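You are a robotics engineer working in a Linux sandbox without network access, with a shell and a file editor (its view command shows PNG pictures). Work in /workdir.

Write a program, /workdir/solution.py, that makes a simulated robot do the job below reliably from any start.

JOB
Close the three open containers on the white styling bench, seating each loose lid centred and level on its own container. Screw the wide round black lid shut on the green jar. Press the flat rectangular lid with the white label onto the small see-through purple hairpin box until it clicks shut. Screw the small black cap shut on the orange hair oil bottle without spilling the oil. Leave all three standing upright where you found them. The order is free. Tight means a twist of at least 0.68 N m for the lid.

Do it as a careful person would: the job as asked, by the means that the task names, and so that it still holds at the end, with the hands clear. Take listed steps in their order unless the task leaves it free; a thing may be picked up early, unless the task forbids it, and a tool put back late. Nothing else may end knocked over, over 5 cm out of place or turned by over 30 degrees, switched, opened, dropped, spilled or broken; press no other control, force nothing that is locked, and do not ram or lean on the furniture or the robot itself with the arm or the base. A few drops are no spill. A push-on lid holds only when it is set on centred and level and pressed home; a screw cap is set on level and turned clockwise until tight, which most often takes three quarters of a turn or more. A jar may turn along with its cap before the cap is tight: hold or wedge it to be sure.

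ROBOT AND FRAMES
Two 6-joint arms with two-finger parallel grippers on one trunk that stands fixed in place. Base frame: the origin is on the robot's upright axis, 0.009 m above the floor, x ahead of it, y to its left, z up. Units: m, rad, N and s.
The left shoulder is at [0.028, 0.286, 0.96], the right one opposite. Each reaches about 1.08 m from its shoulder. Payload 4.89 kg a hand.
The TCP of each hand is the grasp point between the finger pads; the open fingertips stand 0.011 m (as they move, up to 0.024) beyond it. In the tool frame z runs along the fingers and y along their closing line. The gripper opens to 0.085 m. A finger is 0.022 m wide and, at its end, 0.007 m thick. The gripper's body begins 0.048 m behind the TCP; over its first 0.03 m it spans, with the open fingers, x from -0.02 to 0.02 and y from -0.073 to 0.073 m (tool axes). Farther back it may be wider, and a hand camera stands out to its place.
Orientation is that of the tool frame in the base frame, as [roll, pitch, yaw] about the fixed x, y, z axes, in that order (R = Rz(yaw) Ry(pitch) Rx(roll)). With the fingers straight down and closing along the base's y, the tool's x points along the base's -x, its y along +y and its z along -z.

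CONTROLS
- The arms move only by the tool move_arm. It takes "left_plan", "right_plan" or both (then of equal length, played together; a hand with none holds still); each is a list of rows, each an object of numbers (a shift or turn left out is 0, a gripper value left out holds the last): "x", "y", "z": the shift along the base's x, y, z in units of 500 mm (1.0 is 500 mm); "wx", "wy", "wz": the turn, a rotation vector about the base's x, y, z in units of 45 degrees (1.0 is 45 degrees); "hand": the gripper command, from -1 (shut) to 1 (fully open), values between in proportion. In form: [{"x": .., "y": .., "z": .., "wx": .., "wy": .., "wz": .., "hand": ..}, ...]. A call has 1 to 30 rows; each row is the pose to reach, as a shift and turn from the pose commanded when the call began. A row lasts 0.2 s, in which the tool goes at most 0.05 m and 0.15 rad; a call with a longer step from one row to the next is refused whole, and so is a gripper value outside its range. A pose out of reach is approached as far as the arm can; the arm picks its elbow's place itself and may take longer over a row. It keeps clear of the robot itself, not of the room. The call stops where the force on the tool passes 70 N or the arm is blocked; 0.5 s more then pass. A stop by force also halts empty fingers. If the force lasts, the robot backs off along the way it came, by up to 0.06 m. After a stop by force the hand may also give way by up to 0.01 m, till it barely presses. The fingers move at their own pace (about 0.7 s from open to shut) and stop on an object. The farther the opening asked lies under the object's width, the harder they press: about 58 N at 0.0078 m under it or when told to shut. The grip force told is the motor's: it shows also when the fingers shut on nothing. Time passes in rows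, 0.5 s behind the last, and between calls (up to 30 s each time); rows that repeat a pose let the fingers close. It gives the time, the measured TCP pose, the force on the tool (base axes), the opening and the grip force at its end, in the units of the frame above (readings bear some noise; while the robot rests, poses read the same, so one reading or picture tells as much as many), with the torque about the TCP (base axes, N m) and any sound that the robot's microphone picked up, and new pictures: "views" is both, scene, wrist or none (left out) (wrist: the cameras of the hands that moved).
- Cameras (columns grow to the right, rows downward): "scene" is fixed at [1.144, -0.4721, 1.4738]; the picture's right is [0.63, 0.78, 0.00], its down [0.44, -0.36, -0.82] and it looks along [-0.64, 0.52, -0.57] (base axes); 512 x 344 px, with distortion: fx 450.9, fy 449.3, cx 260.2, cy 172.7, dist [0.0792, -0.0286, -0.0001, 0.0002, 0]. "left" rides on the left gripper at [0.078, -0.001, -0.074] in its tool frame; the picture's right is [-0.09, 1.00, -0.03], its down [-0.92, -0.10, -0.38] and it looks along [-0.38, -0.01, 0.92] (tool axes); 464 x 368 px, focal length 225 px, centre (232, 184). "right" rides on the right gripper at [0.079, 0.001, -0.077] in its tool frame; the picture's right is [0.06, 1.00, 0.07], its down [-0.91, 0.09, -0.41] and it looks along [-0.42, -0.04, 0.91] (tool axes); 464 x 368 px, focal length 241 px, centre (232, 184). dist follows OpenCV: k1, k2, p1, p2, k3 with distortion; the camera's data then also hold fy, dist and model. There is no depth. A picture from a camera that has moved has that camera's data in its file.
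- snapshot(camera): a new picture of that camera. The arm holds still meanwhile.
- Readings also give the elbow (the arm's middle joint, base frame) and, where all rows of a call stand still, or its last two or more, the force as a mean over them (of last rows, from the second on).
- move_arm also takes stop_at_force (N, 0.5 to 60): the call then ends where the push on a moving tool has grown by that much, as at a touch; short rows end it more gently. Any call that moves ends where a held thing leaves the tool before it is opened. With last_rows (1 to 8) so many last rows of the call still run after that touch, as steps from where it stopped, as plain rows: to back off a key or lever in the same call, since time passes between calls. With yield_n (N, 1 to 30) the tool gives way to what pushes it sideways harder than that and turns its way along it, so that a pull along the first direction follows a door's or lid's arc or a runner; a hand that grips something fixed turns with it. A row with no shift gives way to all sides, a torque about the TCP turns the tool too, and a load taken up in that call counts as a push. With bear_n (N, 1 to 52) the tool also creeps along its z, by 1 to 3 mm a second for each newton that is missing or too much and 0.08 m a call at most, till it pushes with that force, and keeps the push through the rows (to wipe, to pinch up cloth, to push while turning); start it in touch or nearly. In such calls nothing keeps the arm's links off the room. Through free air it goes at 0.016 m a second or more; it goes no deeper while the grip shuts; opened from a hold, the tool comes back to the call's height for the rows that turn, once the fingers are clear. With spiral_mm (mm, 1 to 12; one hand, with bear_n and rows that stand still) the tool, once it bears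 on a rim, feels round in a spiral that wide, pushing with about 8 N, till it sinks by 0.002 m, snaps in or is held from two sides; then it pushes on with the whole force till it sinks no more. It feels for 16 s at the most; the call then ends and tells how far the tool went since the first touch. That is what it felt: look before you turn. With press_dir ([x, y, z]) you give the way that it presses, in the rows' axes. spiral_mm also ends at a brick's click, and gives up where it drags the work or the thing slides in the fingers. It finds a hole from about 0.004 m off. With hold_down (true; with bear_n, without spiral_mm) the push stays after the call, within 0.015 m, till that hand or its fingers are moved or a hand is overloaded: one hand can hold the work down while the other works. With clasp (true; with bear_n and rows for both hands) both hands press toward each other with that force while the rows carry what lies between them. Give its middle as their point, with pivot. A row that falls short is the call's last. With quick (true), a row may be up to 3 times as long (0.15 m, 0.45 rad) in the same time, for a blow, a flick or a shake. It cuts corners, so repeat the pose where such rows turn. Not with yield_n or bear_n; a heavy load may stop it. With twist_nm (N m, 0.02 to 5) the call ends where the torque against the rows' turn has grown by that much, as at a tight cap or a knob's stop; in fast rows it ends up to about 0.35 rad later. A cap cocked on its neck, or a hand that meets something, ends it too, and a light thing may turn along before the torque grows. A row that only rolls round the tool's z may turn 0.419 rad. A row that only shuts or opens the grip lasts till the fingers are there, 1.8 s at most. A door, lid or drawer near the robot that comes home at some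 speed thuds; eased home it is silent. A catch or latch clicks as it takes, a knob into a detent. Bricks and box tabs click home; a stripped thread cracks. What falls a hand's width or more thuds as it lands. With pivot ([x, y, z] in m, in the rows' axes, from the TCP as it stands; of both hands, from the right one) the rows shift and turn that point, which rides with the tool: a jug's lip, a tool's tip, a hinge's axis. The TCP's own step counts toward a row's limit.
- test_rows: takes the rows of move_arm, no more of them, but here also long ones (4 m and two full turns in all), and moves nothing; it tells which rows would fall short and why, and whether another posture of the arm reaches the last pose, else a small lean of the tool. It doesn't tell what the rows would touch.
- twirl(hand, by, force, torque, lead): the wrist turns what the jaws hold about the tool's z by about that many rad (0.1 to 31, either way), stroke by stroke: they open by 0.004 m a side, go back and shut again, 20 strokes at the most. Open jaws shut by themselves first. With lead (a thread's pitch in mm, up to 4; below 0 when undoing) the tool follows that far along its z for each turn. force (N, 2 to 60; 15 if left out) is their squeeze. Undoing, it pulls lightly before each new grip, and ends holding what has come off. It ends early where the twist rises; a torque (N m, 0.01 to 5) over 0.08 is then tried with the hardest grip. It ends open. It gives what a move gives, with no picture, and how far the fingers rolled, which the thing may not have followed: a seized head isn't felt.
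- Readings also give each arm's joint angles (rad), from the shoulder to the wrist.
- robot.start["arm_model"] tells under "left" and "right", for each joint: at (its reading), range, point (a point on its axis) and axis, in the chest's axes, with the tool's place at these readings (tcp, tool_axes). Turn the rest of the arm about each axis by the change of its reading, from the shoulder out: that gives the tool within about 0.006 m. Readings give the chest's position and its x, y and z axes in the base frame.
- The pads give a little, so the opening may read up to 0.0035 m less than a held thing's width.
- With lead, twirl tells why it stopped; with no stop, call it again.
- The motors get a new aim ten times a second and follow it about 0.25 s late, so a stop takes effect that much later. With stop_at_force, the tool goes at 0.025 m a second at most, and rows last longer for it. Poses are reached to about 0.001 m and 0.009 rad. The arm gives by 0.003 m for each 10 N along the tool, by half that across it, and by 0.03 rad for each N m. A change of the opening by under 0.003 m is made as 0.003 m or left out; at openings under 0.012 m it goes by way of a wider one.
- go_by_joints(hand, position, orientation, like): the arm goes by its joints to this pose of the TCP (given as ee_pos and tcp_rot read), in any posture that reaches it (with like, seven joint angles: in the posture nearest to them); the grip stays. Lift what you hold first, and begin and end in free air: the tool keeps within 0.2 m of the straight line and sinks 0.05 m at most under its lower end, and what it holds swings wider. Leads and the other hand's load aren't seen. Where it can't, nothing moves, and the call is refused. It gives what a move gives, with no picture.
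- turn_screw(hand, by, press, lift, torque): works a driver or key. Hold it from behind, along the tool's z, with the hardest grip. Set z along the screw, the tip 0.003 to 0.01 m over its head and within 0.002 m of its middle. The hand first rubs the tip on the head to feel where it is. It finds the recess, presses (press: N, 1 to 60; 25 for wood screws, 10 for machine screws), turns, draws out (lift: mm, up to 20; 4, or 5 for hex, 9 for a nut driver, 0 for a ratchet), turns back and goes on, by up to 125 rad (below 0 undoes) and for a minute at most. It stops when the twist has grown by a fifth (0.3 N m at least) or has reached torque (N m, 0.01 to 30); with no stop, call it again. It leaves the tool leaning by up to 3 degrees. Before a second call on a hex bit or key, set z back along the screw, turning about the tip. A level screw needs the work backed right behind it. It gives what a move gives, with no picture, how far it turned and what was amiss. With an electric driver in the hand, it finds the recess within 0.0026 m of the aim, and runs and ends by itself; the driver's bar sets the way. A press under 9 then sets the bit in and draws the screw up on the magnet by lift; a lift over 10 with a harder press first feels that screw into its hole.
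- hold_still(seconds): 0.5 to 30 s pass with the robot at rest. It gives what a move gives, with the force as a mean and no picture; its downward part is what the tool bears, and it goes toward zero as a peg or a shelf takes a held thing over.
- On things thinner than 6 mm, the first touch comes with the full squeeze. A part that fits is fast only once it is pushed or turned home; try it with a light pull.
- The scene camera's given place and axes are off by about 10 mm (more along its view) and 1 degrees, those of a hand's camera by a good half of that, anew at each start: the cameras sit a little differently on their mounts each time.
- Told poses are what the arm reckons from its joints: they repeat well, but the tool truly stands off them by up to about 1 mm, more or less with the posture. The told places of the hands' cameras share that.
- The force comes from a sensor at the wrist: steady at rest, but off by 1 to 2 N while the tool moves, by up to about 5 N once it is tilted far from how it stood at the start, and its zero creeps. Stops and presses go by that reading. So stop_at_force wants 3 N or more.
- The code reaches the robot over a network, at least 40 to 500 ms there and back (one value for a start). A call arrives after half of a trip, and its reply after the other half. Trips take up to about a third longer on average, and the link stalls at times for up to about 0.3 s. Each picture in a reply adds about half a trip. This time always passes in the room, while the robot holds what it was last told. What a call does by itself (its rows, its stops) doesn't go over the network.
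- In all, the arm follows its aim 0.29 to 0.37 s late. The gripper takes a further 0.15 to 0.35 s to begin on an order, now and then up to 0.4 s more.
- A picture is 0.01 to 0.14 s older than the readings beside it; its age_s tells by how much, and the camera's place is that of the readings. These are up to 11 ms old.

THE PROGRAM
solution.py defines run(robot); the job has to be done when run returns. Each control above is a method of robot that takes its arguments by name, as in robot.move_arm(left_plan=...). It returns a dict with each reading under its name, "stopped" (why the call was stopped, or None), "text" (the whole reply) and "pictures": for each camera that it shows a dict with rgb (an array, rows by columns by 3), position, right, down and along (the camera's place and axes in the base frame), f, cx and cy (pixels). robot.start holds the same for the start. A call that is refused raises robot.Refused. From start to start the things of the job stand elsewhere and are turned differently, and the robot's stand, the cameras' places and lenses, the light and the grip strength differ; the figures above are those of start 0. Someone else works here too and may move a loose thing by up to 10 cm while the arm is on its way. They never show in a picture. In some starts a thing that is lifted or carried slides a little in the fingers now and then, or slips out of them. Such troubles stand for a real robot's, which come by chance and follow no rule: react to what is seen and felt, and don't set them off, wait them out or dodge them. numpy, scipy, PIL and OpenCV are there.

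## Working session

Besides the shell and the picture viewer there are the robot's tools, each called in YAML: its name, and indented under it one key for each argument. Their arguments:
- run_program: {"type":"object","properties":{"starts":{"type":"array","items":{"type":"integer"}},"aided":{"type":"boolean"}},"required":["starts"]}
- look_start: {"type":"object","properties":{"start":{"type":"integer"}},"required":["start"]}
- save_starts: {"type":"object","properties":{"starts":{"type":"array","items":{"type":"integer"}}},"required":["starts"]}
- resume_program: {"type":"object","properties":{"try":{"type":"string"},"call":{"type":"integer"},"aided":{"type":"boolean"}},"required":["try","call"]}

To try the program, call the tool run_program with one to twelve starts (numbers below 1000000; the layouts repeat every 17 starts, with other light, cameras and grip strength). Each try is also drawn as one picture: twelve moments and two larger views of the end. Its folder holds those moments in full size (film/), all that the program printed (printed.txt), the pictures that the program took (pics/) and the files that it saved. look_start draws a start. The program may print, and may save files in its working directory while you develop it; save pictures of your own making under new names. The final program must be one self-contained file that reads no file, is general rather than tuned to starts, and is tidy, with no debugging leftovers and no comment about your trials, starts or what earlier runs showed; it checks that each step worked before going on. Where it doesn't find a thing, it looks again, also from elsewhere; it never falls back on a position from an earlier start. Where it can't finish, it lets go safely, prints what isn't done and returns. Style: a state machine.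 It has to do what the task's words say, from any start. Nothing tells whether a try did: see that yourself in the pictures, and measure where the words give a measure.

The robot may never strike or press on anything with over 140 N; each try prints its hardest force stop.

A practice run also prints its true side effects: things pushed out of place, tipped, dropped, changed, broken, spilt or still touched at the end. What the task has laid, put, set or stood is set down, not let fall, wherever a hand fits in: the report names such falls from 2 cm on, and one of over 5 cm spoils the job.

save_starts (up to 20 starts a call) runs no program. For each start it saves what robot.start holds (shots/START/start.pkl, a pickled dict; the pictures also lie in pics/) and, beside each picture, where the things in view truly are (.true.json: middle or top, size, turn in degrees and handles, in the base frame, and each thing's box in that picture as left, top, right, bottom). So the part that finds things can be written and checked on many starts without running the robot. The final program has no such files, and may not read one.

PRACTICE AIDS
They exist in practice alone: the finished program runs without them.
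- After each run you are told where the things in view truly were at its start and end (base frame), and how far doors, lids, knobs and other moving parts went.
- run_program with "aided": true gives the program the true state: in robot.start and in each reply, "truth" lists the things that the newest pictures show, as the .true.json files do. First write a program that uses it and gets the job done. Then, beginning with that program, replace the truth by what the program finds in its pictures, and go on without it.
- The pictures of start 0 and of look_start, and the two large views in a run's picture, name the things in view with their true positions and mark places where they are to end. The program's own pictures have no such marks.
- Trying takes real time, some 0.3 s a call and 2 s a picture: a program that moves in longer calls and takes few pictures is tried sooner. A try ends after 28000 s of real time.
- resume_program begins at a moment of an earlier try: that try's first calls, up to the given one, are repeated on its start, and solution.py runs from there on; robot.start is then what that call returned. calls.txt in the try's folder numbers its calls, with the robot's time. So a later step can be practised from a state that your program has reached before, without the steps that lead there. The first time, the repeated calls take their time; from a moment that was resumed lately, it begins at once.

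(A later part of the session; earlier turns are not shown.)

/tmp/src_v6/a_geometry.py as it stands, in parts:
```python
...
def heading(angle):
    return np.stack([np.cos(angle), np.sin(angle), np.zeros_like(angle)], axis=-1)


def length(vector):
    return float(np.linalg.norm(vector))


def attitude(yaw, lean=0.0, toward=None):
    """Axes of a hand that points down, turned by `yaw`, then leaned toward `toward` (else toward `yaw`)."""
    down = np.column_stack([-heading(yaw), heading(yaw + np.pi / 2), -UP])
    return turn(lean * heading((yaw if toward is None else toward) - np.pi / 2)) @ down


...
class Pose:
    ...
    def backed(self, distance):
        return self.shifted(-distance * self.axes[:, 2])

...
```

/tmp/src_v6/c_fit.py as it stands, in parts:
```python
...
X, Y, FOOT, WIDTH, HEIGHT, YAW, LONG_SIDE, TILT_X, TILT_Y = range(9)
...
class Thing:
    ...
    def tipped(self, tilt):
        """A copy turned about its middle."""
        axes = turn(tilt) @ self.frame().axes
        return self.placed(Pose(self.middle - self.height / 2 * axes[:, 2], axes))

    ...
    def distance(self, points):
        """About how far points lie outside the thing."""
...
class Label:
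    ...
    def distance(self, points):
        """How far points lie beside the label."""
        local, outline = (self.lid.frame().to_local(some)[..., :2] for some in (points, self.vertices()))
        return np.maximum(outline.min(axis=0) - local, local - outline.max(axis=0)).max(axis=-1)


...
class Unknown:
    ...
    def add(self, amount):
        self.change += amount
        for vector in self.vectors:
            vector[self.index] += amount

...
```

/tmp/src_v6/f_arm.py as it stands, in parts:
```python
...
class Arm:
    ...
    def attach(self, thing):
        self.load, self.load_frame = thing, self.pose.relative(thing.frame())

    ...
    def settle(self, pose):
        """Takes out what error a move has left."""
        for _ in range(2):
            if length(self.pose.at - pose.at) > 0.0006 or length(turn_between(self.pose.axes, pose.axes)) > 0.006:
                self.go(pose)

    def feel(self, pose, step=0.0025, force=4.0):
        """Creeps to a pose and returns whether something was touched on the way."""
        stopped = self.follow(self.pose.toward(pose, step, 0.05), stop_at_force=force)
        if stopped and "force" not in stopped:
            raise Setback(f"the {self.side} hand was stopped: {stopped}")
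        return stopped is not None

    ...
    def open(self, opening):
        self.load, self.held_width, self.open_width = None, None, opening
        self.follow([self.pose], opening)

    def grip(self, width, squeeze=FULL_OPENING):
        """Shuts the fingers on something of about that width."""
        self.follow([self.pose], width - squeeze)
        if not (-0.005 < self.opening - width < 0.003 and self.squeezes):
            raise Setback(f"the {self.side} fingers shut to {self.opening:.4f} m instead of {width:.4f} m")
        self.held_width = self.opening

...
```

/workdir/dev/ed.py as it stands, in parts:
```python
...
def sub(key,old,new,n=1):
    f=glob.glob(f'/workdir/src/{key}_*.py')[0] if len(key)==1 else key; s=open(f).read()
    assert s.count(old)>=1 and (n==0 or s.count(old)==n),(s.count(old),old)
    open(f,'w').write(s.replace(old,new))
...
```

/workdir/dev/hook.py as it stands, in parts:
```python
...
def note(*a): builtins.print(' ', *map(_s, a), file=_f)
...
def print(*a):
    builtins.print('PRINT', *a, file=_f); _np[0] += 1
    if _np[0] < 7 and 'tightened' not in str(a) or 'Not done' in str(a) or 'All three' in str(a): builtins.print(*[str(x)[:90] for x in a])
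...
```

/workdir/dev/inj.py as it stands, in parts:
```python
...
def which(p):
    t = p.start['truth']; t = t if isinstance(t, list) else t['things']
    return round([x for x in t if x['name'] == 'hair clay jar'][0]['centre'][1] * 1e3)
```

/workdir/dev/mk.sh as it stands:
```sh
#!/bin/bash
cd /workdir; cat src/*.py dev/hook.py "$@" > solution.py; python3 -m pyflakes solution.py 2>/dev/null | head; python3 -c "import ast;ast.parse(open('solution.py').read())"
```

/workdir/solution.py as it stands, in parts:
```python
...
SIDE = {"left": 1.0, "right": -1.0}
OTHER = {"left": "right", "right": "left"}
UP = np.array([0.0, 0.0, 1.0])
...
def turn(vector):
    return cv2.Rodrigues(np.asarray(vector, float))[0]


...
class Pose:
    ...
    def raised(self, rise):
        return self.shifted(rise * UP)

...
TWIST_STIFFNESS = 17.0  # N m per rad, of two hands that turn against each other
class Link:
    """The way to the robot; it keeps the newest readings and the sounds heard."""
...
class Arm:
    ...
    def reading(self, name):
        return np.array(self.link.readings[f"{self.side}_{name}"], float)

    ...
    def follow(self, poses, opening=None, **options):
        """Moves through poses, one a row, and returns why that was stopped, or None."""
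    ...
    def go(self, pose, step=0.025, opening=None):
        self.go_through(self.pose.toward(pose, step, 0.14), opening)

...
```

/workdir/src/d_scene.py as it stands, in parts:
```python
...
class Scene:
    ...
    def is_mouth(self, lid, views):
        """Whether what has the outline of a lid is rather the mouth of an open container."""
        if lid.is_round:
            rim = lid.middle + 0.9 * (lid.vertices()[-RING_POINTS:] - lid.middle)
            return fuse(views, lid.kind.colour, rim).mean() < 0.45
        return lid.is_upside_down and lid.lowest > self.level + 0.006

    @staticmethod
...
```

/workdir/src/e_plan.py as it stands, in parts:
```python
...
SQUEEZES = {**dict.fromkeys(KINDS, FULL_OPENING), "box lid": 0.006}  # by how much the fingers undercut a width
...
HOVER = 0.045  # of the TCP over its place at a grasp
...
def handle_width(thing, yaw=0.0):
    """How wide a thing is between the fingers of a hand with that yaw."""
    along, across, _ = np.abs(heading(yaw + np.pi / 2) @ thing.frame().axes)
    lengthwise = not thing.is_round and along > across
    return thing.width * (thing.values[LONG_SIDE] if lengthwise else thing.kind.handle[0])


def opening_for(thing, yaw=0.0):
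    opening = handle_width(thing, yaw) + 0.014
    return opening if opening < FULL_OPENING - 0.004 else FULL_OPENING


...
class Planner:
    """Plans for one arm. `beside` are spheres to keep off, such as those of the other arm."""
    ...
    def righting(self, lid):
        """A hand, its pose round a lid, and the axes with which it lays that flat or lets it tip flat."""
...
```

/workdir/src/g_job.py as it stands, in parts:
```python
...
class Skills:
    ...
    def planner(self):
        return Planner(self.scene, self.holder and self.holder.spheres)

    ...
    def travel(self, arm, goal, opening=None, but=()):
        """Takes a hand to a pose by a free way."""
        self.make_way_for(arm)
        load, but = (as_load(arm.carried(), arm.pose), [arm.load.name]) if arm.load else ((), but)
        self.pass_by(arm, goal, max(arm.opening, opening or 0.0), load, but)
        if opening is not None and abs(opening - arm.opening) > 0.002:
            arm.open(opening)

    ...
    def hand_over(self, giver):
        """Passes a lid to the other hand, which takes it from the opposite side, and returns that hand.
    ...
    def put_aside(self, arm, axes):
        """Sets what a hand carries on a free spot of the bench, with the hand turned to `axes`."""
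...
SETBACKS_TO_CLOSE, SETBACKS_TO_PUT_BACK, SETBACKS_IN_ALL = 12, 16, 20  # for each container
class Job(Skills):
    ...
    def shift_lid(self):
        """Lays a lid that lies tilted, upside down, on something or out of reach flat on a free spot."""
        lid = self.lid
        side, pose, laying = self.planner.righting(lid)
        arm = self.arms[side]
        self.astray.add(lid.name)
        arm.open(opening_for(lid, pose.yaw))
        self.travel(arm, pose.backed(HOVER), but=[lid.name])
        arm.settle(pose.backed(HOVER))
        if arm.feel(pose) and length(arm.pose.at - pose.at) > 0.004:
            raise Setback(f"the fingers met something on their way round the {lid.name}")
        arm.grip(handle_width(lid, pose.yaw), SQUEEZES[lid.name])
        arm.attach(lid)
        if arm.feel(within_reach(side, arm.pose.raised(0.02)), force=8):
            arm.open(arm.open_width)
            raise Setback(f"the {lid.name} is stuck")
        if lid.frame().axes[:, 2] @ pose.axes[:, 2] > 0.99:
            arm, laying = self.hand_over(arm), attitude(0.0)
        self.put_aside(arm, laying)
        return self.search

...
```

```bash
cd /workdir && cat > /tmp/f7.py <<'E'
def DEV_INIT(p):
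    job = p.job; sv = job.survey
    if abs(which(p) + 60) < 2: return
    for n in ('jar', 'bottle'): job.setbacks[n] = SETBACKS_TO_CLOSE
    def survey():
        nxt = sv()
        for n in ('box lid',):
            t = job.things[n]; job.things[n] = t.tipped(np.pi * heading(t.yaw)); note('INJECT flip', n, t.width * 1e3, t.width * t.values[LONG_SIDE] * 1e3)
        return nxt
    job.survey = survey
E
dev/mk.sh dev/inj.py /tmp/f7.py; cat dev/sum.sh dev/o.sh
```

```text
#!/bin/bash
# sum.sh RUN : one line per start
for d in /workdir/runs/$1_start*; do echo -n "$(basename $d) "; awk '/ find /{m=0;for(i=5;i<=NF;i++)if($i>m)m=$i; if(m<0.66)printf "%s/%s:%s ",$2,$3,m} /confirm/{k=($3=="lid")?4:3; if($k<0.5)printf "conf-%s%s:%s ",$2,(k==4?"lid":""),$k} /rolled/{match($0,/rolled: [-0-9.]+/);printf "r%.1f ",substr($0,RSTART+8,RLENGTH-8)} /tightened/{printf "T%s ",$(NF-2)} /spiral depth/{printf "SPIRAL "} /bear_n=.*press_dir/{b++} /neighbour/{gsub(/[()]/,""); if($(NF-2)^2+$(NF-1)^2>25)printf "NB-%s ",$2} /Setback/{s++} END{print "press",b,"setbacks",s+0}' $d/out.txt; done
#!/bin/bash
# o.sh START [from-call [to-call]]
d=$(ls -d /workdir/runs/*_start$1 | tail -1)
awk -v a=${2:-0} -v b=${3:-99999} '/^#/{n=substr($1,2)+0} n>=a&&n<=b' $d/out.txt | sed 's/stopped in row \([0-9]*\) ([a-z]* hand): the force on the tool changed.*/TOUCH row \1/; s/stop_at_force=4.0/feel/; s/move_ //' | cut -c1-330
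```

run_program:
  starts: [215,204,205,208,209]
  aided: true

```text
start 215: the program ran to its end; ended at 659 s after 262 calls; force stops 0; side effects: none; picture: runs/034_start215/film.png
truly, at the start (base frame, m): hair clay jar middle [0.891, -0.06, 0.813], turned -149.0 degrees; hairpin box middle [0.859, -0.252, 0.807], turned 79.0 degrees; hair oil bottle middle [0.904, 0.05, 0.85], turned -96.0 degrees; hairpin box lid middle [0.749, -0.242, 0.791], turned -124.0 degrees; lid middle [0.761, -0.095, 0.795], turned -87.0 degrees; hairpin middle [0.847, -0.249, 0.792], turned 82.0 degrees; hairpin middle [0.858, -0.252, 0.792], turned 78.0 degrees; brush pot middle [0.758, 0.041, 0.859], turned 64.0 degrees; hairpin middle [0.87, -0.254, 0.792], turned 74.0 degrees; lid middle [0.762, 0.165, 0.797], turned -78.0 degrees
truly, at the end (base frame, m): hair clay jar middle [0.893, -0.059, 0.813], turned -166.0 degrees; hairpin box middle [0.859, -0.252, 0.807], turned 77.0 degrees; hair oil bottle middle [0.904, 0.05, 0.85], turned -107.0 degrees
truly, parts that move: teal straightener arm turns from -6 (shut) to 0 (open) degrees: -6 at the start, -6 to -6 on the way, -6 at the end; teal straightener switch turns from -10 (shut) to 10 (open) degrees: -10 at the start, -10 to -10 on the way, -10 at the end; curling tong lever turns from 0 (shut) to 22 (open) degrees: -0 at the start, -0 to -0 on the way, -0 at the end; curling tong switch turns from -10 (shut) to 10 (open) degrees: -10 at the start, -10 to -10 on the way, -10 at the end; brush drawer slides from 0 (shut) to 394 (open) mm: 0 at the start, 0 to 0 on the way, 0 at the end; purple clip jaw turns from 0 (shut) to 32 (open) degrees: -0 at the start, -0 to -0 on the way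, -0 at the end; orange clip jaw turns from 0 (shut) to 32 (open) degrees: -0 at the start, -0 to -0 on the way, -0 at the end; teal clip jaw turns from 0 (shut) to 32 (open) degrees: -0 at the start, -0 to -0 on the way, -0 at the end
All three are closed and in their places.

start 204: the program ran to its end; ended at 453 s after 161 calls; force stops 0; side effects: none; picture: runs/034_start204/film.png
truly, at the start (base frame, m): hair clay jar middle [0.84, -0.009, 0.895], turned 30.0 degrees; hairpin box middle [0.685, -0.252, 0.888], turned -82.0 degrees; hair oil bottle middle [0.768, 0.126, 0.936], turned -57.0 degrees; hairpin middle [0.674, -0.253, 0.871], turned -87.0 degrees; hairpin middle [0.685, -0.252, 0.871], turned -83.0 degrees; hairpin middle [0.697, -0.25, 0.871], turned -79.0 degrees; lid middle [0.702, 0.268, 0.877], turned -88.0 degrees; hairpin box lid middle [0.747, -0.125, 0.87], turned -40.0 degrees; brush pot middle [0.812, 0.334, 0.937], turned -43.0 degrees; lid middle [0.736, 0.022, 0.874], turned -65.0 degrees
truly, at the end (base frame, m): hair clay jar middle [0.84, -0.009, 0.895], turned 30.0 degrees; hairpin box middle [0.686, -0.251, 0.888], turned -82.0 degrees; hair oil bottle middle [0.768, 0.126, 0.936], turned -57.0 degrees; hairpin box lid middle [0.686, -0.251, 0.914], turned 98.0 degrees; lid middle [0.702, 0.268, 0.877], turned -88.0 degrees; brush pot middle [0.812, 0.334, 0.937], turned -43.0 degrees; hairpin middle [0.675, -0.253, 0.871], turned -87.0 degrees; hairpin middle [0.686, -0.251, 0.871], turned -83.0 degrees
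truly, parts that move: purple clip jaw turns from 0 (shut) to 32 (open) degrees: -0 at the start, -0 to -0 on the way, -0 at the end; teal clip jaw turns from 0 (shut) to 32 (open) degrees: -0 at the start, -0 to -0 on the way, -0 at the end; teal straightener arm turns from -6 (shut) to 0 (open) degrees: -6 at the start, -6 to -6 on the way, -6 at the end; curling tong lever turns from 0 (shut) to 22 (open) degrees: -0 at the start, -0 to -0 on the way, -0 at the end; teal straightener switch turns from -10 (shut) to 10 (open) degrees: -10 at the start, -10 to -10 on the way, -10 at the end; curling tong switch turns from -10 (shut) to 10 (open) degrees: -10 at the start, -10 to -10 on the way, -10 at the end; orange clip jaw turns from 0 (shut) to 32 (open) degrees: -0 at the start, -0 to -0 on the way, -0 at the end; roller drawer slides from 0 (shut) to 403 (open) mm: 0 at the start, 0 to 0 on the way, 0 at the end
Not done: the jar is not closed; the bottle is not closed.

start 205: the program ran to its end; ended at 493 s after 158 calls; force stops 0; side effects: none; picture: runs/034_start205/film.png
truly, at the start (base frame, m): hair clay jar middle [0.87, -0.141, 0.824], turned 46.0 degrees; hairpin box middle [0.889, -0.484, 0.818], turned -84.0 degrees; hair oil bottle middle [0.757, 0.154, 0.861], turned -103.0 degrees; lid middle [0.733, 0.244, 0.808], turned -104.0 degrees; brush pot middle [0.718, -0.517, 0.871], turned 78.0 degrees; lid middle [0.721, -0.017, 0.805], turned -90.0 degrees; hairpin box lid middle [0.733, -0.129, 0.801], turned -135.0 degrees
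truly, at the end (base frame, m): hair clay jar middle [0.87, -0.141, 0.824], turned 46.0 degrees; hairpin box middle [0.891, -0.483, 0.818], turned -84.0 degrees; hair oil bottle middle [0.757, 0.154, 0.861], turned -103.0 degrees; brush pot middle [0.718, -0.517, 0.871], turned 78.0 degrees; lid middle [0.733, 0.244, 0.808], turned -104.0 degrees; hairpin box lid middle [0.891, -0.483, 0.841], turned 96.0 degrees
truly, parts that move: teal straightener arm turns from -6 (shut) to 0 (open) degrees: -6 at the start, -6 to -6 on the way, -6 at the end; teal straightener switch turns from -10 (shut) to 10 (open) degrees: -10 at the start, -10 to -10 on the way, -10 at the end; curling tong lever turns from 0 (shut) to 22 (open) degrees: -0 at the start, -0 to -0 on the way, -0 at the end; curling tong switch turns from -10 (shut) to 10 (open) degrees: -10 at the start, -10 to -10 on the way, -10 at the end; brush drawer slides from 0 (shut) to 407 (open) mm: 0 at the start, 0 to 0 on the way, 0 at the end; teal clip jaw turns from 0 (shut) to 32 (open) degrees: -0 at the start, -0 to -0 on the way, -0 at the end; purple clip jaw turns from 0 (shut) to 32 (open) degrees: -0 at the start, -0 to -0 on the way, -0 at the end; orange clip jaw turns from 0 (shut) to 32 (open) degrees: -0 at the start, -0 to -0 on the way, -0 at the end
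Not done: the jar is not closed; the bottle is not closed.

start 208: the program ran to its end; ended at 171 s after 77 calls; force stops 0; side effects: pin box/cap on the floor; picture: runs/034_start208/film.png
truly, at the start (base frame, m): hair clay jar middle [0.877, -0.011, 0.945], turned -177.0 degrees; hairpin box middle [0.85, -0.232, 0.937], turned 162.0 degrees; hair oil bottle middle [0.757, -0.062, 0.987], turned -86.0 degrees; hairpin box lid middle [0.742, -0.175, 0.918], turned -101.0 degrees; brush pot middle [0.81, -0.412, 0.992], turned 34.0 degrees
truly, at the end (base frame, m): hair clay jar middle [0.877, -0.011, 0.945], turned -177.0 degrees; hairpin box middle [0.85, -0.232, 0.937], turned 162.0 degrees; hair oil bottle middle [0.757, -0.062, 0.987], turned -86.0 degrees; brush pot middle [0.81, -0.412, 0.992], turned 34.0 degrees; lid middle [0.826, 0.282, 0.926], turned -33.0 degrees
truly, parts that move: purple clip jaw turns from 0 (shut) to 32 (open) degrees: -0 at the start, -0 to -0 on the way, -0 at the end; teal clip jaw turns from 0 (shut) to 32 (open) degrees: -0 at the start, -0 to -0 on the way, -0 at the end; teal straightener arm turns from -6 (shut) to 0 (open) degrees: -6 at the start, -6 to -6 on the way, -6 at the end; teal straightener switch turns from -10 (shut) to 10 (open) degrees: -10 at the start, -10 to -10 on the way, -10 at the end; curling tong lever turns from 0 (shut) to 22 (open) degrees: -0 at the start, -0 to -0 on the way, -0 at the end; curling tong switch turns from -10 (shut) to 10 (open) degrees: -10 at the start, -10 to -10 on the way, -10 at the end; brush drawer slides from 0 (shut) to 401 (open) mm: 0 at the start, 0 to 0 on the way, 0 at the end; orange clip jaw turns from 0 (shut) to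 32 (open) degrees: -0 at the start, -0 to -0 on the way, -0 at the end
Setback: the right hand was stopped: stopped in row 15 (right hand): the held thing left t
Setback: the box lid cannot be gripped where it lies
Setback: the box lid cannot be gripped where it lies
Setback: the box lid cannot be gripped where it lies
Setback: the box lid cannot be gripped where it lies
Setback: the box lid cannot be gripped where it lies
Not done: the box is not closed; the jar is not closed; the bottle is not closed.

start 209: the program ran to its end; ended at 464 s after 160 calls; force stops 0; side effects: none; picture: runs/034_start209/film.png
truly, at the start (base frame, m): hair clay jar middle [0.863, -0.138, 0.716], turned 94.0 degrees; hairpin box middle [0.846, -0.332, 0.71], turned 139.0 degrees; hair oil bottle middle [0.833, 0.007, 0.748], turned 1.0 degrees; lid middle [0.75, 0.124, 0.702], turned -69.0 degrees; brush pot middle [0.856, 0.16, 0.751], turned 112.0 degrees; hairpin middle [0.84, -0.34, 0.697], turned 142.0 degrees; hairpin middle [0.846, -0.332, 0.697], turned 138.0 degrees; hairpin middle [0.853, -0.324, 0.697], turned 134.0 degrees; hairpin box lid middle [0.751, -0.21, 0.696], turned -58.0 degrees; lid middle [0.77, -0.08, 0.699], turned -57.0 degrees; hair roller middle [0.977, -0.41, 0.712], turned 128.0 degrees
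truly, at the end (base frame, m): hair clay jar middle [0.863, -0.138, 0.716], turned 94.0 degrees; hairpin box middle [0.847, -0.331, 0.71], turned 139.0 degrees; hair oil bottle middle [0.833, 0.007, 0.748], turned 1.0 degrees; hairpin box lid middle [0.847, -0.331, 0.731], turned 139.0 degrees; hairpin middle [0.839, -0.337, 0.697], turned 144.0 degrees; hairpin middle [0.847, -0.328, 0.697], turned 135.0 degrees; hairpin middle [0.853, -0.317, 0.697], turned 134.0 degrees
truly, parts that move: teal straightener switch turns from -10 (shut) to 10 (open) degrees: -10 at the start, -10 to -10 on the way, -10 at the end; teal straightener arm turns from -6 (shut) to 0 (open) degrees: -6 at the start, -6 to -6 on the way, -6 at the end; curling tong switch turns from -10 (shut) to 10 (open) degrees: -10 at the start, -10 to -10 on the way, -10 at the end; curling tong lever turns from 0 (shut) to 22 (open) degrees: -0 at the start, -0 to -0 on the way, -0 at the end; brush drawer slides from 0 (shut) to 354 (open) mm: 0 at the start, 0 to 0 on the way, 0 at the end; red dryer heat switch turns from -10 (shut) to 10 (open) degrees: -10 at the start, -10 to -10 on the way, -10 at the end; red dryer power switch turns from -10 (shut) to 10 (open) degrees: -10 at the start, -10 to -10 on the way, -10 at the end; teal clip jaw turns from 0 (shut) to 32 (open) degrees: -0 at the start, -0 to -0 on the way, -0 at the end
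Not done: the jar is not closed; the bottle is not closed.
```

```bash
cd /workdir && dev/o.sh 208 50 80 | cut -c1-220; grep -h "INJECT" runs/034_*/out.txt; dev/o.sh 215 56 76 | cut -c1-200
```

```text
#50 r n12 feel t=98 p(844.5 -140.0 938.2) yaw0 l0.1 F(-0.3 -0.3 0.6) Tz0.01 w0.0 g38 TOUCH row 8
#51 r n3  t=100 p(845.0 -140.0 984.1) yaw0 l0.1 F(-0.1 -0.7 -0.3) Tz0.00 w0.0 g38
  INJECT flip box lid 51.32 81.92
  STATE choose None
  STATE shift_lid box
#52 r n1  t=102 p(845.3 -140.2 983.7) yaw0 l0.2 F(-0.2 -0.5 0.0) Tz0.01 w65.7 g0
#53 r n23  t=107 p(740.7 -175.0 980.7) yaw79 l0.1 F(-0.4 -0.8 0.3) Tz0.01 w65.7 g0
#54 r n2  t=108 p(741.7 -175.4 980.8) yaw79 l0.1 F(-0.2 -0.4 0.2) Tz0.01 w65.7 g0
#55 r n19 feel t=113 p(741.3 -174.8 935.7) yaw79 l0.5 F(-0.3 -0.5 0.4) Tz0.01 w65.7 g0
#56 r n1  t=115 p(741.4 -174.8 935.9) yaw79 l0.5 F(-0.2 -0.5 0.3) Tz0.01 w50.9 g26
#57 r n9 stop_at_force=8 t=117 p(741.5 -175.3 955.2) yaw79 l0.5 F(-0.2 -0.5 -0.8) Tz0.00 w50.9 g26
#58 r n20  t=122 p(577.5 -66.5 1194.0) yaw0 l0.3 F(-0.2 -0.4 -0.8) Tz0.00 w50.9 g26
#59 r n21  t=126 p(628.7 66.4 1193.6) yaw49 l64.3 F(1.8 -1.5 2.7) Tz0.29 w44.8 g0 heard: thud stopped in row 15 (right hand): the held thing left the tool; the commanded pose is now the measured one
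#60 l n1  t=127 p(539.7 480.0 1182.8) yaw-0 l0.3 F(0.5 -0.1 -0.2) Tz0.01 w85.1 g0
#61 l n4  t=128 p(539.5 479.8 1242.8) yaw-0 l0.3 F(0.5 -0.1 -0.3) Tz0.00 w85.1 g0
#62 l n12  t=132 p(722.1 306.5 1193.8) yaw0 l0.0 F(0.3 0.2 -0.3) Tz0.00 w85.1 g0
#63 r n4  t=133 p(609.0 16.3 1219.3) yaw49 l64.3 F(2.3 -0.9 2.6) Tz0.33 w44.8 g0
#64 r n16  t=137 p(577.3 -66.7 1195.0) yaw-0 l0.1 F(-0.4 -0.1 0.0) Tz0.01 w44.8 g0
PRINT Setback: the right hand was stopped: stopped in row 15 (right hand): the held thing left the tool; the commanded pose is now the measured one
  STATE recover box
#65 r n1  t=139 p(577.3 -66.7 1194.9) yaw-0 l0.1 F(-0.2 -0.2 -0.1) Tz0.00 w66.1 g0
#66 r n4  t=140 p(577.2 -66.9 1238.9) yaw-0 l0.1 F(-0.2 -0.4 -0.3) Tz-0.01 w66.1 g0
  STATE release_container box
  STATE choose box
  STATE search box
#67 l n10  t=143 p(540.1 480.1 1183.9) yaw0 l0.1 F(0.8 -0.4 -0.6) Tz0.01 w85.1 g0
#68 r n11  t=146 p(577.6 -66.6 1129.3) yaw78 l0.3 F(-0.1 -0.5 0.0) Tz0.00 w66.1 g0
#69 r n1  t=148 p(577.6 -66.6 1129.3) yaw78 l0.3 F(0.1 -0.7 0.2) Tz0.01 w84.7 g0
#70 look r
#71 r n24  t=154 p(577.3 -67.0 1129.1) yaw-103 l0.3 F(-0.5 -0.3 -0.3) Tz0.00 w84.7 g0
#72 look r
#73 r n5  t=156 p(576.6 -66.8 1128.5) yaw-77 l0.4 F(-0.5 -0.1 -0.2) Tz-0.01 w84.7 g0
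#74 look r
#75 r n23  t=162 p(542.0 -90.5 1128.8) yaw77 l12.0 F(-0.1 0.1 0.7) Tz-0.01 w84.7 g0
#76 look r
  found box lid (850.1 -238.3 916.5) 171.86 180.00
  STATE choose box
  STATE shift_lid box
PRINT Setback: the box lid cannot be gripped where it lies
  STATE recover box
  STATE release_container box
  STATE choose box
  STATE shift_lid box
PRINT Setback: the box lid cannot be gripped where it lies
  STATE recover box
  STATE release_container box
  STATE choose box
  STATE shift_lid box
PRINT Setback: the box lid cannot be gripped where it lies
  STATE recover box
  STATE release_container box
  STATE choose box
  STATE shift_lid box
PRINT Setback: the box lid cannot be gripped where it lies
  STATE recover box
  STATE release_container box
  STATE choose box
  STATE shift_lid box
PRINT Setback: the box lid cannot be gripped where it lies
  STATE recover box
  STATE release_container box
  STATE choose box
  STATE shift_lid box
PRINT Setback: the box lid cannot be gripped where it lies
  STATE recover box
  STATE release_container box
  STATE choose box
  STATE shift_lid box
PRINT Setback: the box lid cannot be gripped where it lies
  STATE recover box
  STATE release_container box
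  STATE choose box
  STATE shift_lid box
PRINT Setback: the box lid cannot be gripped where it lies
  STATE recover box
  STATE release_container box
  STATE choose box
  STATE shift_lid box
PRINT Setback: the box lid cannot be gripped where it lies
  STATE recover box
  STATE release_container box
  STATE choose box
  STATE shift_lid box
PRINT Setback: the box lid cannot be gripped where it lies
  STATE recover box
  STATE release_container box
  STATE choose box
  STATE shift_lid box
PRINT Setback: the box lid cannot be gripped where it lies
  STATE recover box
  STATE release_container box
  STATE choose box
  STATE stand_clear None
#77 r n16  t=170 p(539.3 -480.5 1183.8) yaw0 l0.4 F(-0.2 0.0 -0.3) Tz0.01 w84.7 g0
PRINT Not done: the box is not closed; the jar is not closed; the bottle is not closed.
  INJECT flip box lid 51.71 82.20
  INJECT flip box lid 52.12 82.96
  INJECT flip box lid 51.32 81.92
  INJECT flip box lid 45.64 72.45
#56 look r
#57 r n25  t=126 p(749.3 -242.5 1002.0) yaw103 l0.4 F(-0.4 0.2 0.1) Tz-0.01 w85.1 g0
#58 look r
  find box_lid 2 True 0.89 0.89 0.25 0.05
#59 r n1  t=128 p(749.3 -242.6 1002.0) yaw103 l0.4 F(0.3 0.2 0.2) Tz-0.01 w65.1 g0
#60 r n14  t=132 p(748.1 -242.7 854.2) yaw56 l0.3 F(0.3 0.4 0.4) Tz-0.03 w65.1 g0
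#61 look r
  confirm box lid 0.84 (0.3 0.3 0.0)
#62 r n15 feel t=136 p(749.0 -243.0 809.9) yaw56 l0.2 F(-0.1 0.4 0.9) Tz-0.02 w65.1 g0
#63 r n8 feel t=139 p(748.9 -242.3 805.4) yaw56 l0.1 F(-0.1 0.1 1.3) Tz-0.02 w65.1 g0 TOUCH row 7
#64 r n2  t=140 p(749.0 -242.2 809.2) yaw56 l0.2 F(0.1 0.3 0.0) Tz-0.04 w65.1 g0
#65 r n1  t=141 p(749.0 -242.2 809.3) yaw56 l0.2 F(0.0 0.5 0.3) Tz-0.04 w49.7 g39
#66 look r TRUE box lid[749 -243 787-794 y-124 t0]
  gripped (0.6 0.9 0.0) (-0.8 -0.1 22.2) 49.85
  STATE lay_box_lid box
#67 r n10  t=145 p(858.8 -251.9 872.3) yaw79 l0.1 F(0.2 0.6 0.0) Tz-0.01 w49.7 g39
#68 look r TRUE box lid[859 -252 850-857 y-101 t0]
  load box lid 0.62 0.68 (-0.0 0.1 0.5) 0.35
  confirm box 0.79 (0.1 0.1 0.0)
#69 r n6 feel t=147 p(858.4 -251.9 854.4) yaw79 l0.1 F(-0.1 0.5 0.4) Tz-0.01 w49.7 g39
#70 r n2  t=149 p(858.0 -253.0 854.6) yaw78 l0.4 F(0.6 0.7 0.7) Tz0.01 w49.7 g39
#71 r n2  t=150 p(859.1 -252.4 854.6) yaw79 l0.4 F(0.4 0.2 0.5) Tz-0.02 w49.7 g39
#72 r n12 feel t=152 p(858.5 -252.2 849.9) yaw79 l0.3 F(0.9 0.7 1.5) Tz0.00 w49.7 g39 TOUCH row 7
  lay depth (-0.0 0.1 2.4)
#73 r n1  t=154 p(858.5 -252.2 849.9) yaw79 l0.4 F(0.6 0.3 0.4) Tz0.01 w64.4 g0
#74 r n5  t=156 p(858.5 -252.1 894.8) yaw79 l0.4 F(0.4 0.1 0.0) Tz-0.04 w64.4 g0
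  STATE press_box_lid box
#75 look r TRUE box[859 -252 787-826 y77 t0] box lid[859 -252 828-835 y-101 t0]
  confirm box lid 0.82 (0.1 -0.4 0.0)
  lid on box (0.1 -0.4 2.4) 0.24
#76 r n1  t=158 p(858.5 -252.1 894.6) yaw79 l0.4 F(-0.2 0.2 -0.5) Tz-0.04 w0.0 g62
```

```bash
cd /workdir && for f in $(grep -l "held thing left" runs/*/out.txt); do echo "== $f $(grep -c INJECT $f)"; grep -E "^#.*held thing left|^  found" $f | sed 's/F(.*g[0-9]* //; s/the held thing left.*//' | cut -c1-150 | head -6; done 2>/dev/null | tail -90; ls runs | wc -l
```

```text
== runs/009_start10/out.txt 0
== runs/017_start1/out.txt 0
#69 move_ r n16  t=140 p(889.1 -484.1 880.5) yaw96 l0.1 left the tool; the commanded pose is now the measured one
== runs/017_start4/out.txt 0
#70 move_ r n17  t=138 p(841.8 -227.1 1003.9) yaw-10 l0.4 left the tool; the commanded pose is now the measured one
== runs/017_start7/out.txt 0
#68 move_ r n8  t=151 p(733.0 -362.5 817.9) yaw-55 l0.2 left the tool; the commanded pose is now the measured one
== runs/018_start4/out.txt 0
  found jar lid (816.3 274.2 968.5) 0.00 7.99
#168 move_ l n9 stop_at_force=8 t=379 p(816.9 274.4 1003.5) yaw25 l0.4 left the tool; the commanded pose is now the measured one
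  found jar lid (819.0 275.1 970.3) -0.00 0.00
== runs/020_start4/out.txt 0
#67 move_ r n17  t=132 p(850.6 -232.4 1005.0) yaw-17 l0.2 left the tool; the commanded pose is now the measured one
  found box lid (850.4 -231.7 964.7) 160.82 0.00
== runs/026_start104/out.txt 0
#100 move_ l n21  t=193 p(858.8 42.9 899.5) yaw-25 l0.4 left the tool; the commanded pose is now the measured one
  found jar (879.6 86.8 847.4) 0.00 0.00
  found cap (808.2 223.5 945.5) -0.00 0.00
  found cap (1088.1 764.3 945.5) 0.00 0.00
  found cap (1088.8 764.3 945.5) 0.00 0.00
  found cap (1089.4 764.6 945.5) 0.00 0.00
== runs/027_start108/out.txt 0
#69 move_ r n15  t=150 p(768.5 -296.0 817.3) yaw14 l0.2 left the tool; the commanded pose is now the measured one
  found box lid (767.0 -276.9 791.6) -90.83 0.00
== runs/029_start29/out.txt 8
#83 move_ r n16  t=163 p(752.2 -189.0 761.6) yaw101 l0.3 left the tool; the commanded pose is now the measured one
  found box lid (756.7 -185.7 706.0) 5.52 0.00
== runs/032_start23/out.txt 2
#69 move_ l n5  t=170 p(783.0 305.9 1070.1) yaw-0 l0.1 left the tool; the commanded pose is now the measured one
  found box lid (818.2 233.3 792.7) -43.70 0.00
  found box lid (778.3 -435.4 831.8) -64.84 0.00
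  found cap (757.1 -153.1 799.7) -0.00 0.00
  found cap (756.8 -144.9 799.7) 0.00 0.00
== runs/032_start29/out.txt 2
#72 move_ r n8  t=159 p(737.5 -105.1 983.4) yaw-0 l0.4 left the tool; the commanded pose is now the measured one
  found box lid (745.4 -250.5 740.8) 50.93 0.00
#96 move_ r n7  t=207 p(754.1 -252.6 782.7) yaw21 l0.3 left the tool; the commanded pose is now the measured one
  found box lid (745.9 -249.3 741.2) 36.22 0.00
  found cap (737.6 -126.0 712.5) -0.00 0.00
  found cap (739.5 -126.6 712.5) -0.00 0.00
== runs/034_start208/out.txt 1
#59 move_ r n21  t=126 p(628.7 66.4 1193.6) yaw49 l64.3 left the tool; the commanded pose is now the measured one
  found box lid (850.1 -238.3 916.5) 171.86 180.00
127
```

```bash
cd /workdir && sed -n '/    def distance/,+12p' src/c_fit.py && python3 - <<'E'
import sys; sys.path.insert(0,'dev')
from ed import *
sub('d','''        """Whether what has the outline of a lid is rather the mouth of an open container."""''','''        """Whether what has the outline of a lid is rather the mouth or the floor of an open container."""''')
sub('d','''        return lid.is_upside_down and lid.lowest > self.level + 0.006
''','''        return lid.is_upside_down and (lid.lowest > self.level + 0.006
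                                       or self.things["box"].distance(lid.middle) < 0.008)
''')
sub('g','''        lid = self.lid
        side, pose, laying = self.planner.righting(lid)
        arm = self.arms[side]
        self.astray.add(lid.name)
''','''        lid = self.lid
        self.astray.add(lid.name)
        side, pose, laying = self.planner.righting(lid)
        arm = self.arms[side]
''')
E
cat > /tmp/f8.py <<'E'
def DEV_INIT(p):
    job = p.job; sv = job.survey
    job.setbacks['bottle'] = SETBACKS_TO_CLOSE
    def survey():
        nxt = sv()
        # bring the box lid to the far left by two hand-overs and a relay
        def pinch(side):
            lid = job.things['box lid']; arm = job.arms[side]
            _, _, pose = min((o for o in job.planner.pinches(lid) if o[1] == side and length(o[2].swing) < 0.01), key=lambda o: o[0])
            arm.open(opening_for(lid, pose.yaw)); job.travel(arm, pose.backed(HOVER), but=[lid.name]); arm.settle(pose.backed(HOVER)); arm.feel(pose)
            arm.grip(handle_width(lid, pose.yaw), SQUEEZES[lid.name]); arm.attach(lid); return arm
        job.name = 'box'
        arm = job.hand_over(pinch('right'))
        na = job.nearest_arm; job.nearest_arm = lambda t: job.arms['left']
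        job.put_aside(arm, attitude(0.0)); job.nearest_arm = na
        job.astray.add('box lid')
        return nxt
    job.survey = survey
E
cat > /tmp/f9.py <<'E'
def DEV_INIT(p):
    job = p.job; sv = job.survey
    job.setbacks['bottle'] = SETBACKS_TO_CLOSE
    def survey():
        nxt = sv()
        t = job.things['box lid']; job.things['box lid'] = t.tipped(np.pi * heading(t.yaw)); note('INJECT flip')
        return nxt
    job.survey = survey
    pi = Planner.pinches
    def pinches(self, lid):
        o = list(pi(self, lid)); r = [x for x in o if x[1] == 'right' and length(x[2].swing) < 0.01]
        return r if r and lid.is_upside_down else o
    Planner.pinches = pinches
E
dev/mk.sh dev/inj.py /tmp/f9.py
```

```text
    def distance(self, points):
        """About how far points lie outside the thing."""
        local = self.frame().to_local(points)
        if self.is_round:
            levels, shares = np.array(self.kind.rings).T
            beside = np.hypot(local[..., 0], local[..., 1])
            beside = beside - np.interp(local[..., 2] / self.height, levels, shares) * self.width / 2
        else:
            gap = np.abs(local[..., :2]) - np.array([self.values[LONG_SIDE], 1.0]) * self.width / 2
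            beside = np.linalg.norm(np.maximum(gap, 0), axis=-1) + np.minimum(gap.max(axis=-1), 0)
        above = np.maximum(local[..., 2] - self.height, -local[..., 2] - 0.01)
        return np.hypot(np.maximum(beside, 0), np.maximum(above, 0)) + np.minimum(np.maximum(beside, above), 0)

    def distance(self, points):
        """How far points lie beside the label."""
        local, outline = (self.lid.frame().to_local(some)[..., :2] for some in (points, self.vertices()))
        return np.maximum(outline.min(axis=0) - local, local - outline.max(axis=0)).max(axis=-1)


class Outline:
    """The edge points that a view shows near a thing's expected outline."""

    def __init__(self, view, thing, hidden, reach):
        self.view, self.thing = view, thing
        pixels = view.project(thing.vertices())
        first = cv2.convexHull(pixels.astype(np.float32), returnPoints=False)[:, 0]
```

run_program:
  starts: [215,207,211]
  aided: true

```text
start 215: the program ran to its end; ended at 660 s after 244 calls; force stops 0; side effects: none; picture: runs/035_start215/film.png
truly, at the start (base frame, m): hair clay jar middle [0.891, -0.06, 0.813], turned -149.0 degrees; hairpin box middle [0.859, -0.252, 0.807], turned 79.0 degrees; hair oil bottle middle [0.904, 0.05, 0.85], turned -96.0 degrees; hairpin box lid middle [0.749, -0.242, 0.791], turned -124.0 degrees; lid middle [0.761, -0.095, 0.795], turned -87.0 degrees; hairpin middle [0.847, -0.249, 0.792], turned 82.0 degrees; hairpin middle [0.858, -0.252, 0.792], turned 78.0 degrees; brush pot middle [0.758, 0.041, 0.859], turned 64.0 degrees; hairpin middle [0.87, -0.254, 0.792], turned 74.0 degrees; lid middle [0.762, 0.165, 0.797], turned -78.0 degrees
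truly, at the end (base frame, m): hair clay jar middle [0.892, -0.06, 0.813], turned -166.0 degrees; hairpin box middle [0.858, -0.253, 0.807], turned 79.0 degrees; hair oil bottle middle [0.904, 0.05, 0.85], turned -96.0 degrees
truly, parts that move: teal straightener arm turns from -6 (shut) to 0 (open) degrees: -6 at the start, -6 to -6 on the way, -6 at the end; teal straightener switch turns from -10 (shut) to 10 (open) degrees: -10 at the start, -10 to -10 on the way, -10 at the end; curling tong lever turns from 0 (shut) to 22 (open) degrees: -0 at the start, -0 to -0 on the way, -0 at the end; curling tong switch turns from -10 (shut) to 10 (open) degrees: -10 at the start, -10 to -10 on the way, -10 at the end; brush drawer slides from 0 (shut) to 394 (open) mm: 0 at the start, 0 to 0 on the way, 0 at the end; purple clip jaw turns from 0 (shut) to 32 (open) degrees: -0 at the start, -0 to -0 on the way, -0 at the end; orange clip jaw turns from 0 (shut) to 32 (open) degrees: -0 at the start, -0 to -0 on the way, -0 at the end; teal clip jaw turns from 0 (shut) to 32 (open) degrees: -0 at the start, -0 to -0 on the way, -0 at the end
Not done: the bottle is not closed.

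start 207: the program ran to its end; ended at 631 s after 239 calls; force stops 0; side effects: none; picture: runs/035_start207/film.png
truly, at the start (base frame, m): hair clay jar middle [0.872, -0.263, 0.816], turned -86.0 degrees; hairpin box middle [0.892, -0.437, 0.81], turned 106.0 degrees; hair oil bottle middle [0.907, -0.093, 0.853], turned 2.0 degrees; hairpin box lid middle [0.753, -0.299, 0.793], turned -125.0 degrees
truly, at the end (base frame, m): hair clay jar middle [0.872, -0.262, 0.816], turned -95.0 degrees; hairpin box middle [0.892, -0.436, 0.81], turned 106.0 degrees; hair oil bottle middle [0.907, -0.093, 0.853], turned 2.0 degrees; hairpin box lid middle [0.892, -0.436, 0.833], turned 106.0 degrees
truly, parts that move: teal straightener switch turns from -10 (shut) to 10 (open) degrees: -10 at the start, -10 to -10 on the way, -10 at the end; teal straightener arm turns from -6 (shut) to 0 (open) degrees: -6 at the start, -6 to -6 on the way, -6 at the end; curling tong switch turns from -10 (shut) to 10 (open) degrees: -10 at the start, -10 to -10 on the way, -10 at the end; curling tong lever turns from 0 (shut) to 22 (open) degrees: -0 at the start, -0 to -0 on the way, -0 at the end; brush drawer slides from 0 (shut) to 365 (open) mm: 0 at the start, 0 to 0 on the way, 0 at the end; purple clip jaw turns from 0 (shut) to 32 (open) degrees: -0 at the start, -0 to -0 on the way, -0 at the end; orange clip jaw turns from 0 (shut) to 32 (open) degrees: -0 at the start, -0 to -0 on the way, -0 at the end; teal clip jaw turns from 0 (shut) to 32 (open) degrees: -0 at the start, -0 to -0 on the way, -0 at the end
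Not done: the bottle is not closed.

start 211: the program ran to its end; ended at 988 s after 432 calls; force stops 0; side effects: pin box/cap on the floor; picture: runs/035_start211/film.png
truly, at the start (base frame, m): hair clay jar middle [0.861, -0.101, 0.767], turned -72.0 degrees; hairpin box middle [0.721, -0.388, 0.761], turned -50.0 degrees; hair oil bottle middle [0.72, 0.077, 0.801], turned 80.0 degrees; hairpin middle [0.713, -0.395, 0.747], turned -55.0 degrees; hairpin middle [0.721, -0.388, 0.747], turned -51.0 degrees; hairpin middle [0.729, -0.381, 0.747], turned -47.0 degrees; hairpin box lid middle [0.784, -0.262, 0.745], turned -74.0 degrees; brush pot middle [0.75, -0.627, 0.809], turned 116.0 degrees; lid middle [0.766, -0.033, 0.749], turned -107.0 degrees
truly, at the end (base frame, m): hair clay jar middle [0.861, -0.101, 0.767], turned -84.0 degrees; hairpin box middle [0.721, -0.388, 0.761], turned -50.0 degrees; hair oil bottle middle [0.72, 0.077, 0.801], turned 80.0 degrees; hairpin middle [0.713, -0.395, 0.747], turned -55.0 degrees; brush pot middle [0.75, -0.627, 0.809], turned 116.0 degrees; hairpin middle [0.721, -0.388, 0.747], turned -51.0 degrees; hairpin middle [0.729, -0.381, 0.747], turned -47.0 degrees
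truly, parts that move: teal straightener switch turns from -10 (shut) to 10 (open) degrees: -10 at the start, -10 to -10 on the way, -10 at the end; teal straightener arm turns from -6 (shut) to 0 (open) degrees: -6 at the start, -6 to -6 on the way, -6 at the end; curling tong switch turns from -10 (shut) to 10 (open) degrees: -10 at the start, -10 to -10 on the way, -10 at the end; curling tong lever turns from 0 (shut) to 22 (open) degrees: -0 at the start, -0 to -0 on the way, -0 at the end; brush drawer slides from 0 (shut) to 368 (open) mm: 0 at the start, 0 to 0 on the way, 0 at the end; purple clip jaw turns from 0 (shut) to 32 (open) degrees: -0 at the start, -0 to -0 on the way, -0 at the end; teal clip jaw turns from 0 (shut) to 32 (open) degrees: -0 at the start, -0 to -0 on the way, -0 at the end; orange clip jaw turns from 0 (shut) to 32 (open) degrees: -0 at the start, -0 to -0 on the way, -0 at the end
Setback: the right hand was stopped: stopped in row 14 (right hand): the held thing left t
Setback: the box lid is not where it should be
Setback: the box lid is not where it should be
Setback: the box lid is not where it should be
Setback: the box lid is not near the place where it was
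Not done: the box is not closed; the bottle is not closed.
```

```bash
cd /workdir && dev/o.sh 211 50 | grep -E "held thing|found|PRINT|confirm|STATE shift" | cut -c1-200 | head -30; dev/o.sh 211 50 | grep -B4 "^#.*held thing" | cut -c1-200
```

```text
  found box lid (691.0 -135.4 743.6) -179.68 180.00
  STATE shift_lid box
#94 r n14  t=256 p(577.2 -66.1 1021.2) yaw0 l0.1 F(0.3 -0.1 -0.7) Tz-0.01 w38.7 g0 heard: thud stopped in row 14 (right hand): the held thing left the tool; the commanded pose is now the measured one
PRINT Setback: the right hand was stopped: stopped in row 14 (right hand): the held thing left the tool; the commanded pose is now the measured one
  found box lid (720.0 -387.1 767.8) 129.65 0.00
  confirm box lid 0.24 (3.1 -2.2 0.0)
PRINT Setback: the box lid is not where it should be
  confirm box lid 0.30 (3.6 -2.8 0.0)
PRINT Setback: the box lid is not where it should be
  confirm box lid 0.36 (3.5 -3.4 0.0)
PRINT Setback: the box lid is not where it should be
  confirm jar 0.85 (0.0 -0.1 0.0)
  confirm jar lid 0.95 (0.2 -0.0 0.0)
PRINT The jar lid is tightened with 1.32 N m.
  confirm jar 0.87 (-0.6 -0.3 0.0)
PRINT Setback: the box lid is not near the place where it was
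  found box lid (720.7 -386.8 769.5) 129.05 0.00
  confirm box lid 0.08 (1.9 -1.5 0.0)
PRINT Setback: the box lid is not where it should be
  confirm box lid 0.10 (2.0 -1.7 0.0)
PRINT Setback: the box lid is not where it should be
  confirm box lid 0.08 (1.9 -1.9 0.0)
PRINT Setback: the box lid is not where it should be
PRINT Setback: the box lid is not near the place where it was
PRINT Setback: the box lid is nowhere to be seen
PRINT Not done: the box is not closed; the bottle is not closed.
#90 r n2  t=244 p(691.0 -136.3 809.1) yaw0 l0.0 F(0.1 0.0 -0.2) Tz0.00 w62.4 g0
#91 r n19 feel t=249 p(690.4 -135.4 763.6) yaw-0 l0.0 F(0.2 -0.3 -0.5) Tz-0.02 w62.4 g0
#92 r n1  t=250 p(690.3 -135.4 763.7) yaw-0 l0.0 F(0.2 0.0 -0.4) Tz-0.01 w46.4 g21
#93 r n9 stop_at_force=8 t=253 p(691.0 -135.8 783.7) yaw-0 l0.0 F(-0.2 -0.3 -0.7) Tz-0.02 w46.4 g22
#94 r n14  t=256 p(577.2 -66.1 1021.2) yaw0 l0.1 F(0.3 -0.1 -0.7) Tz-0.01 w38.7 g0 heard: thud stopped in row 14 (right hand): the held thing left the tool; the commanded pose is now the measured one
```

```bash
cd /workdir && grep -n twirl runs/033_start214/calls.txt; cat > /tmp/t1.py <<'E'

def run(robot):
    link = Link(robot); arms = {s: Arm(link, s, np.zeros(6)) for s in SIDE}
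    w = min(arms.values(), key=lambda a: length(a.pose.swing)); h = arms[OTHER[w.side]]
    w.follow([w.pose], 0.0)
    print('open', w.opening, w.reading('grip_force'), h.opening, h.reading('grip_force'))
    def tw(tag):
        slack, r = w.reading('ft_torque')[2], [0.0]
        for i in range(5):
            a = max(0.012, (1.0 - r[-1]) / TWIST_STIFFNESS)
            w.go(Pose(w.pose.at, turn(-a * UP) @ w.pose.axes)); r.append(w.reading('ft_torque')[2] - slack)
        print(tag, np.round(r, 2), 'slack', slack, w.reading('ft_force'), h.reading('ft_force'), h.reading('ft_torque'))
        w.go(Pose(w.pose.at, turn(0.9 * r[-1] / TWIST_STIFFNESS * UP) @ w.pose.axes))
    tw('plain')
    w.follow([w.pose.raised(-0.003), w.pose.raised(-0.006)]); tw('6mm')
    w.follow([w.pose.raised(-0.002), w.pose.raised(-0.004)]); tw('10mm')
    print(link.sounds)
E
cat src/*.py | grep -v '^ *note(' > solution.py; cat /tmp/t1.py >> solution.py
```

```text
136:136 296.0 s twirl
216:216 502.7 s twirl
```

resume_program:
  try: "033_start214"
  call: 216
  aided: true

```text
start 214: the program ran to its end; ended at 528 s after 21 calls; force stops 0; side effects: serum was pushed out of place; serum is still touched; serum/cap is still touched; picture: runs/036_start214/film.png
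truly, at the start (base frame, m): hair clay jar middle [0.835, -0.058, 0.829], turned 149.0 degrees; hairpin box middle [0.782, -0.31, 0.823], turned 62.0 degrees; hair oil bottle middle [0.855, 0.156, 0.866], turned 50.0 degrees; lid middle [0.769, 0.3, 0.813], turned -96.0 degrees; hairpin box lid middle [0.748, -0.177, 0.806], turned -145.0 degrees; lid middle [0.764, 0.055, 0.81], turned -129.0 degrees
truly, at the end (base frame, m): hair clay jar middle [0.836, -0.058, 0.829], turned 134.0 degrees; hairpin box middle [0.783, -0.31, 0.823], turned 62.0 degrees; hair oil bottle middle [0.683, 0.152, 0.866], turned 15.0 degrees; lid middle [0.683, 0.152, 0.924], turned -41.0 degrees; lid middle [0.836, -0.058, 0.851], turned -54.0 degrees; paddle brush middle [0.933, 0.31, 0.82], turned -67.0 degrees; wide tooth comb middle [1.003, -0.014, 0.806], turned -5.0 degrees; roller drawer middle [0.887, -0.145, 0.669], slid to 0.0 (shut 0.0, open 0.402); teal clip jaw middle [0.999, -0.136, 0.817], turned to -0.0 degrees (shut 0.0, open 32.0); sectioning clip middle [0.999, -0.136, 0.804], turned 63.0 degrees
truly, parts that move: teal straightener arm turns from -6 (shut) to 0 (open) degrees: -6 at the start, -6 to -6 on the way, -6 at the end; brush drawer slides from 0 (shut) to 402 (open) mm: 0 at the start, 0 to 0 on the way, 0 at the end; teal clip jaw turns from 0 (shut) to 32 (open) degrees: -0 at the start, -0 to -0 on the way, -0 at the end; purple clip jaw turns from 0 (shut) to 32 (open) degrees: -0 at the start, -0 to -0 on the way, -0 at the end; orange clip jaw turns from 0 (shut) to 32 (open) degrees: -0 at the start, -0 to -0 on the way, -0 at the end; roller drawer slides from 0 (shut) to 402 (open) mm: 0 at the start, 0 to 0 on the way, 0 at the end
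open 0.0328 36.3 0.044 37.0
plain [0.   0.32 0.71 0.67 0.65 0.61] slack 0.0 [-2.3  0.1  0.3] [ 6.5  1.6 -1.4] [-0.05 -0.18 -0.75]
6mm [0.   0.37 0.3  0.11 0.2  0.55] slack 0.23 [-2.5 -1.3 11.7] [ 5.5  1.7 -0.9] [-0.07 -0.1  -0.83]
10mm [0.   0.41 0.5  0.6  0.68 0.71] slack 0.35 [-3.1 -2.5 18.9] [ 6.4  3.3 -1.2] [-0.03 -0.11 -1.07]
[]
```

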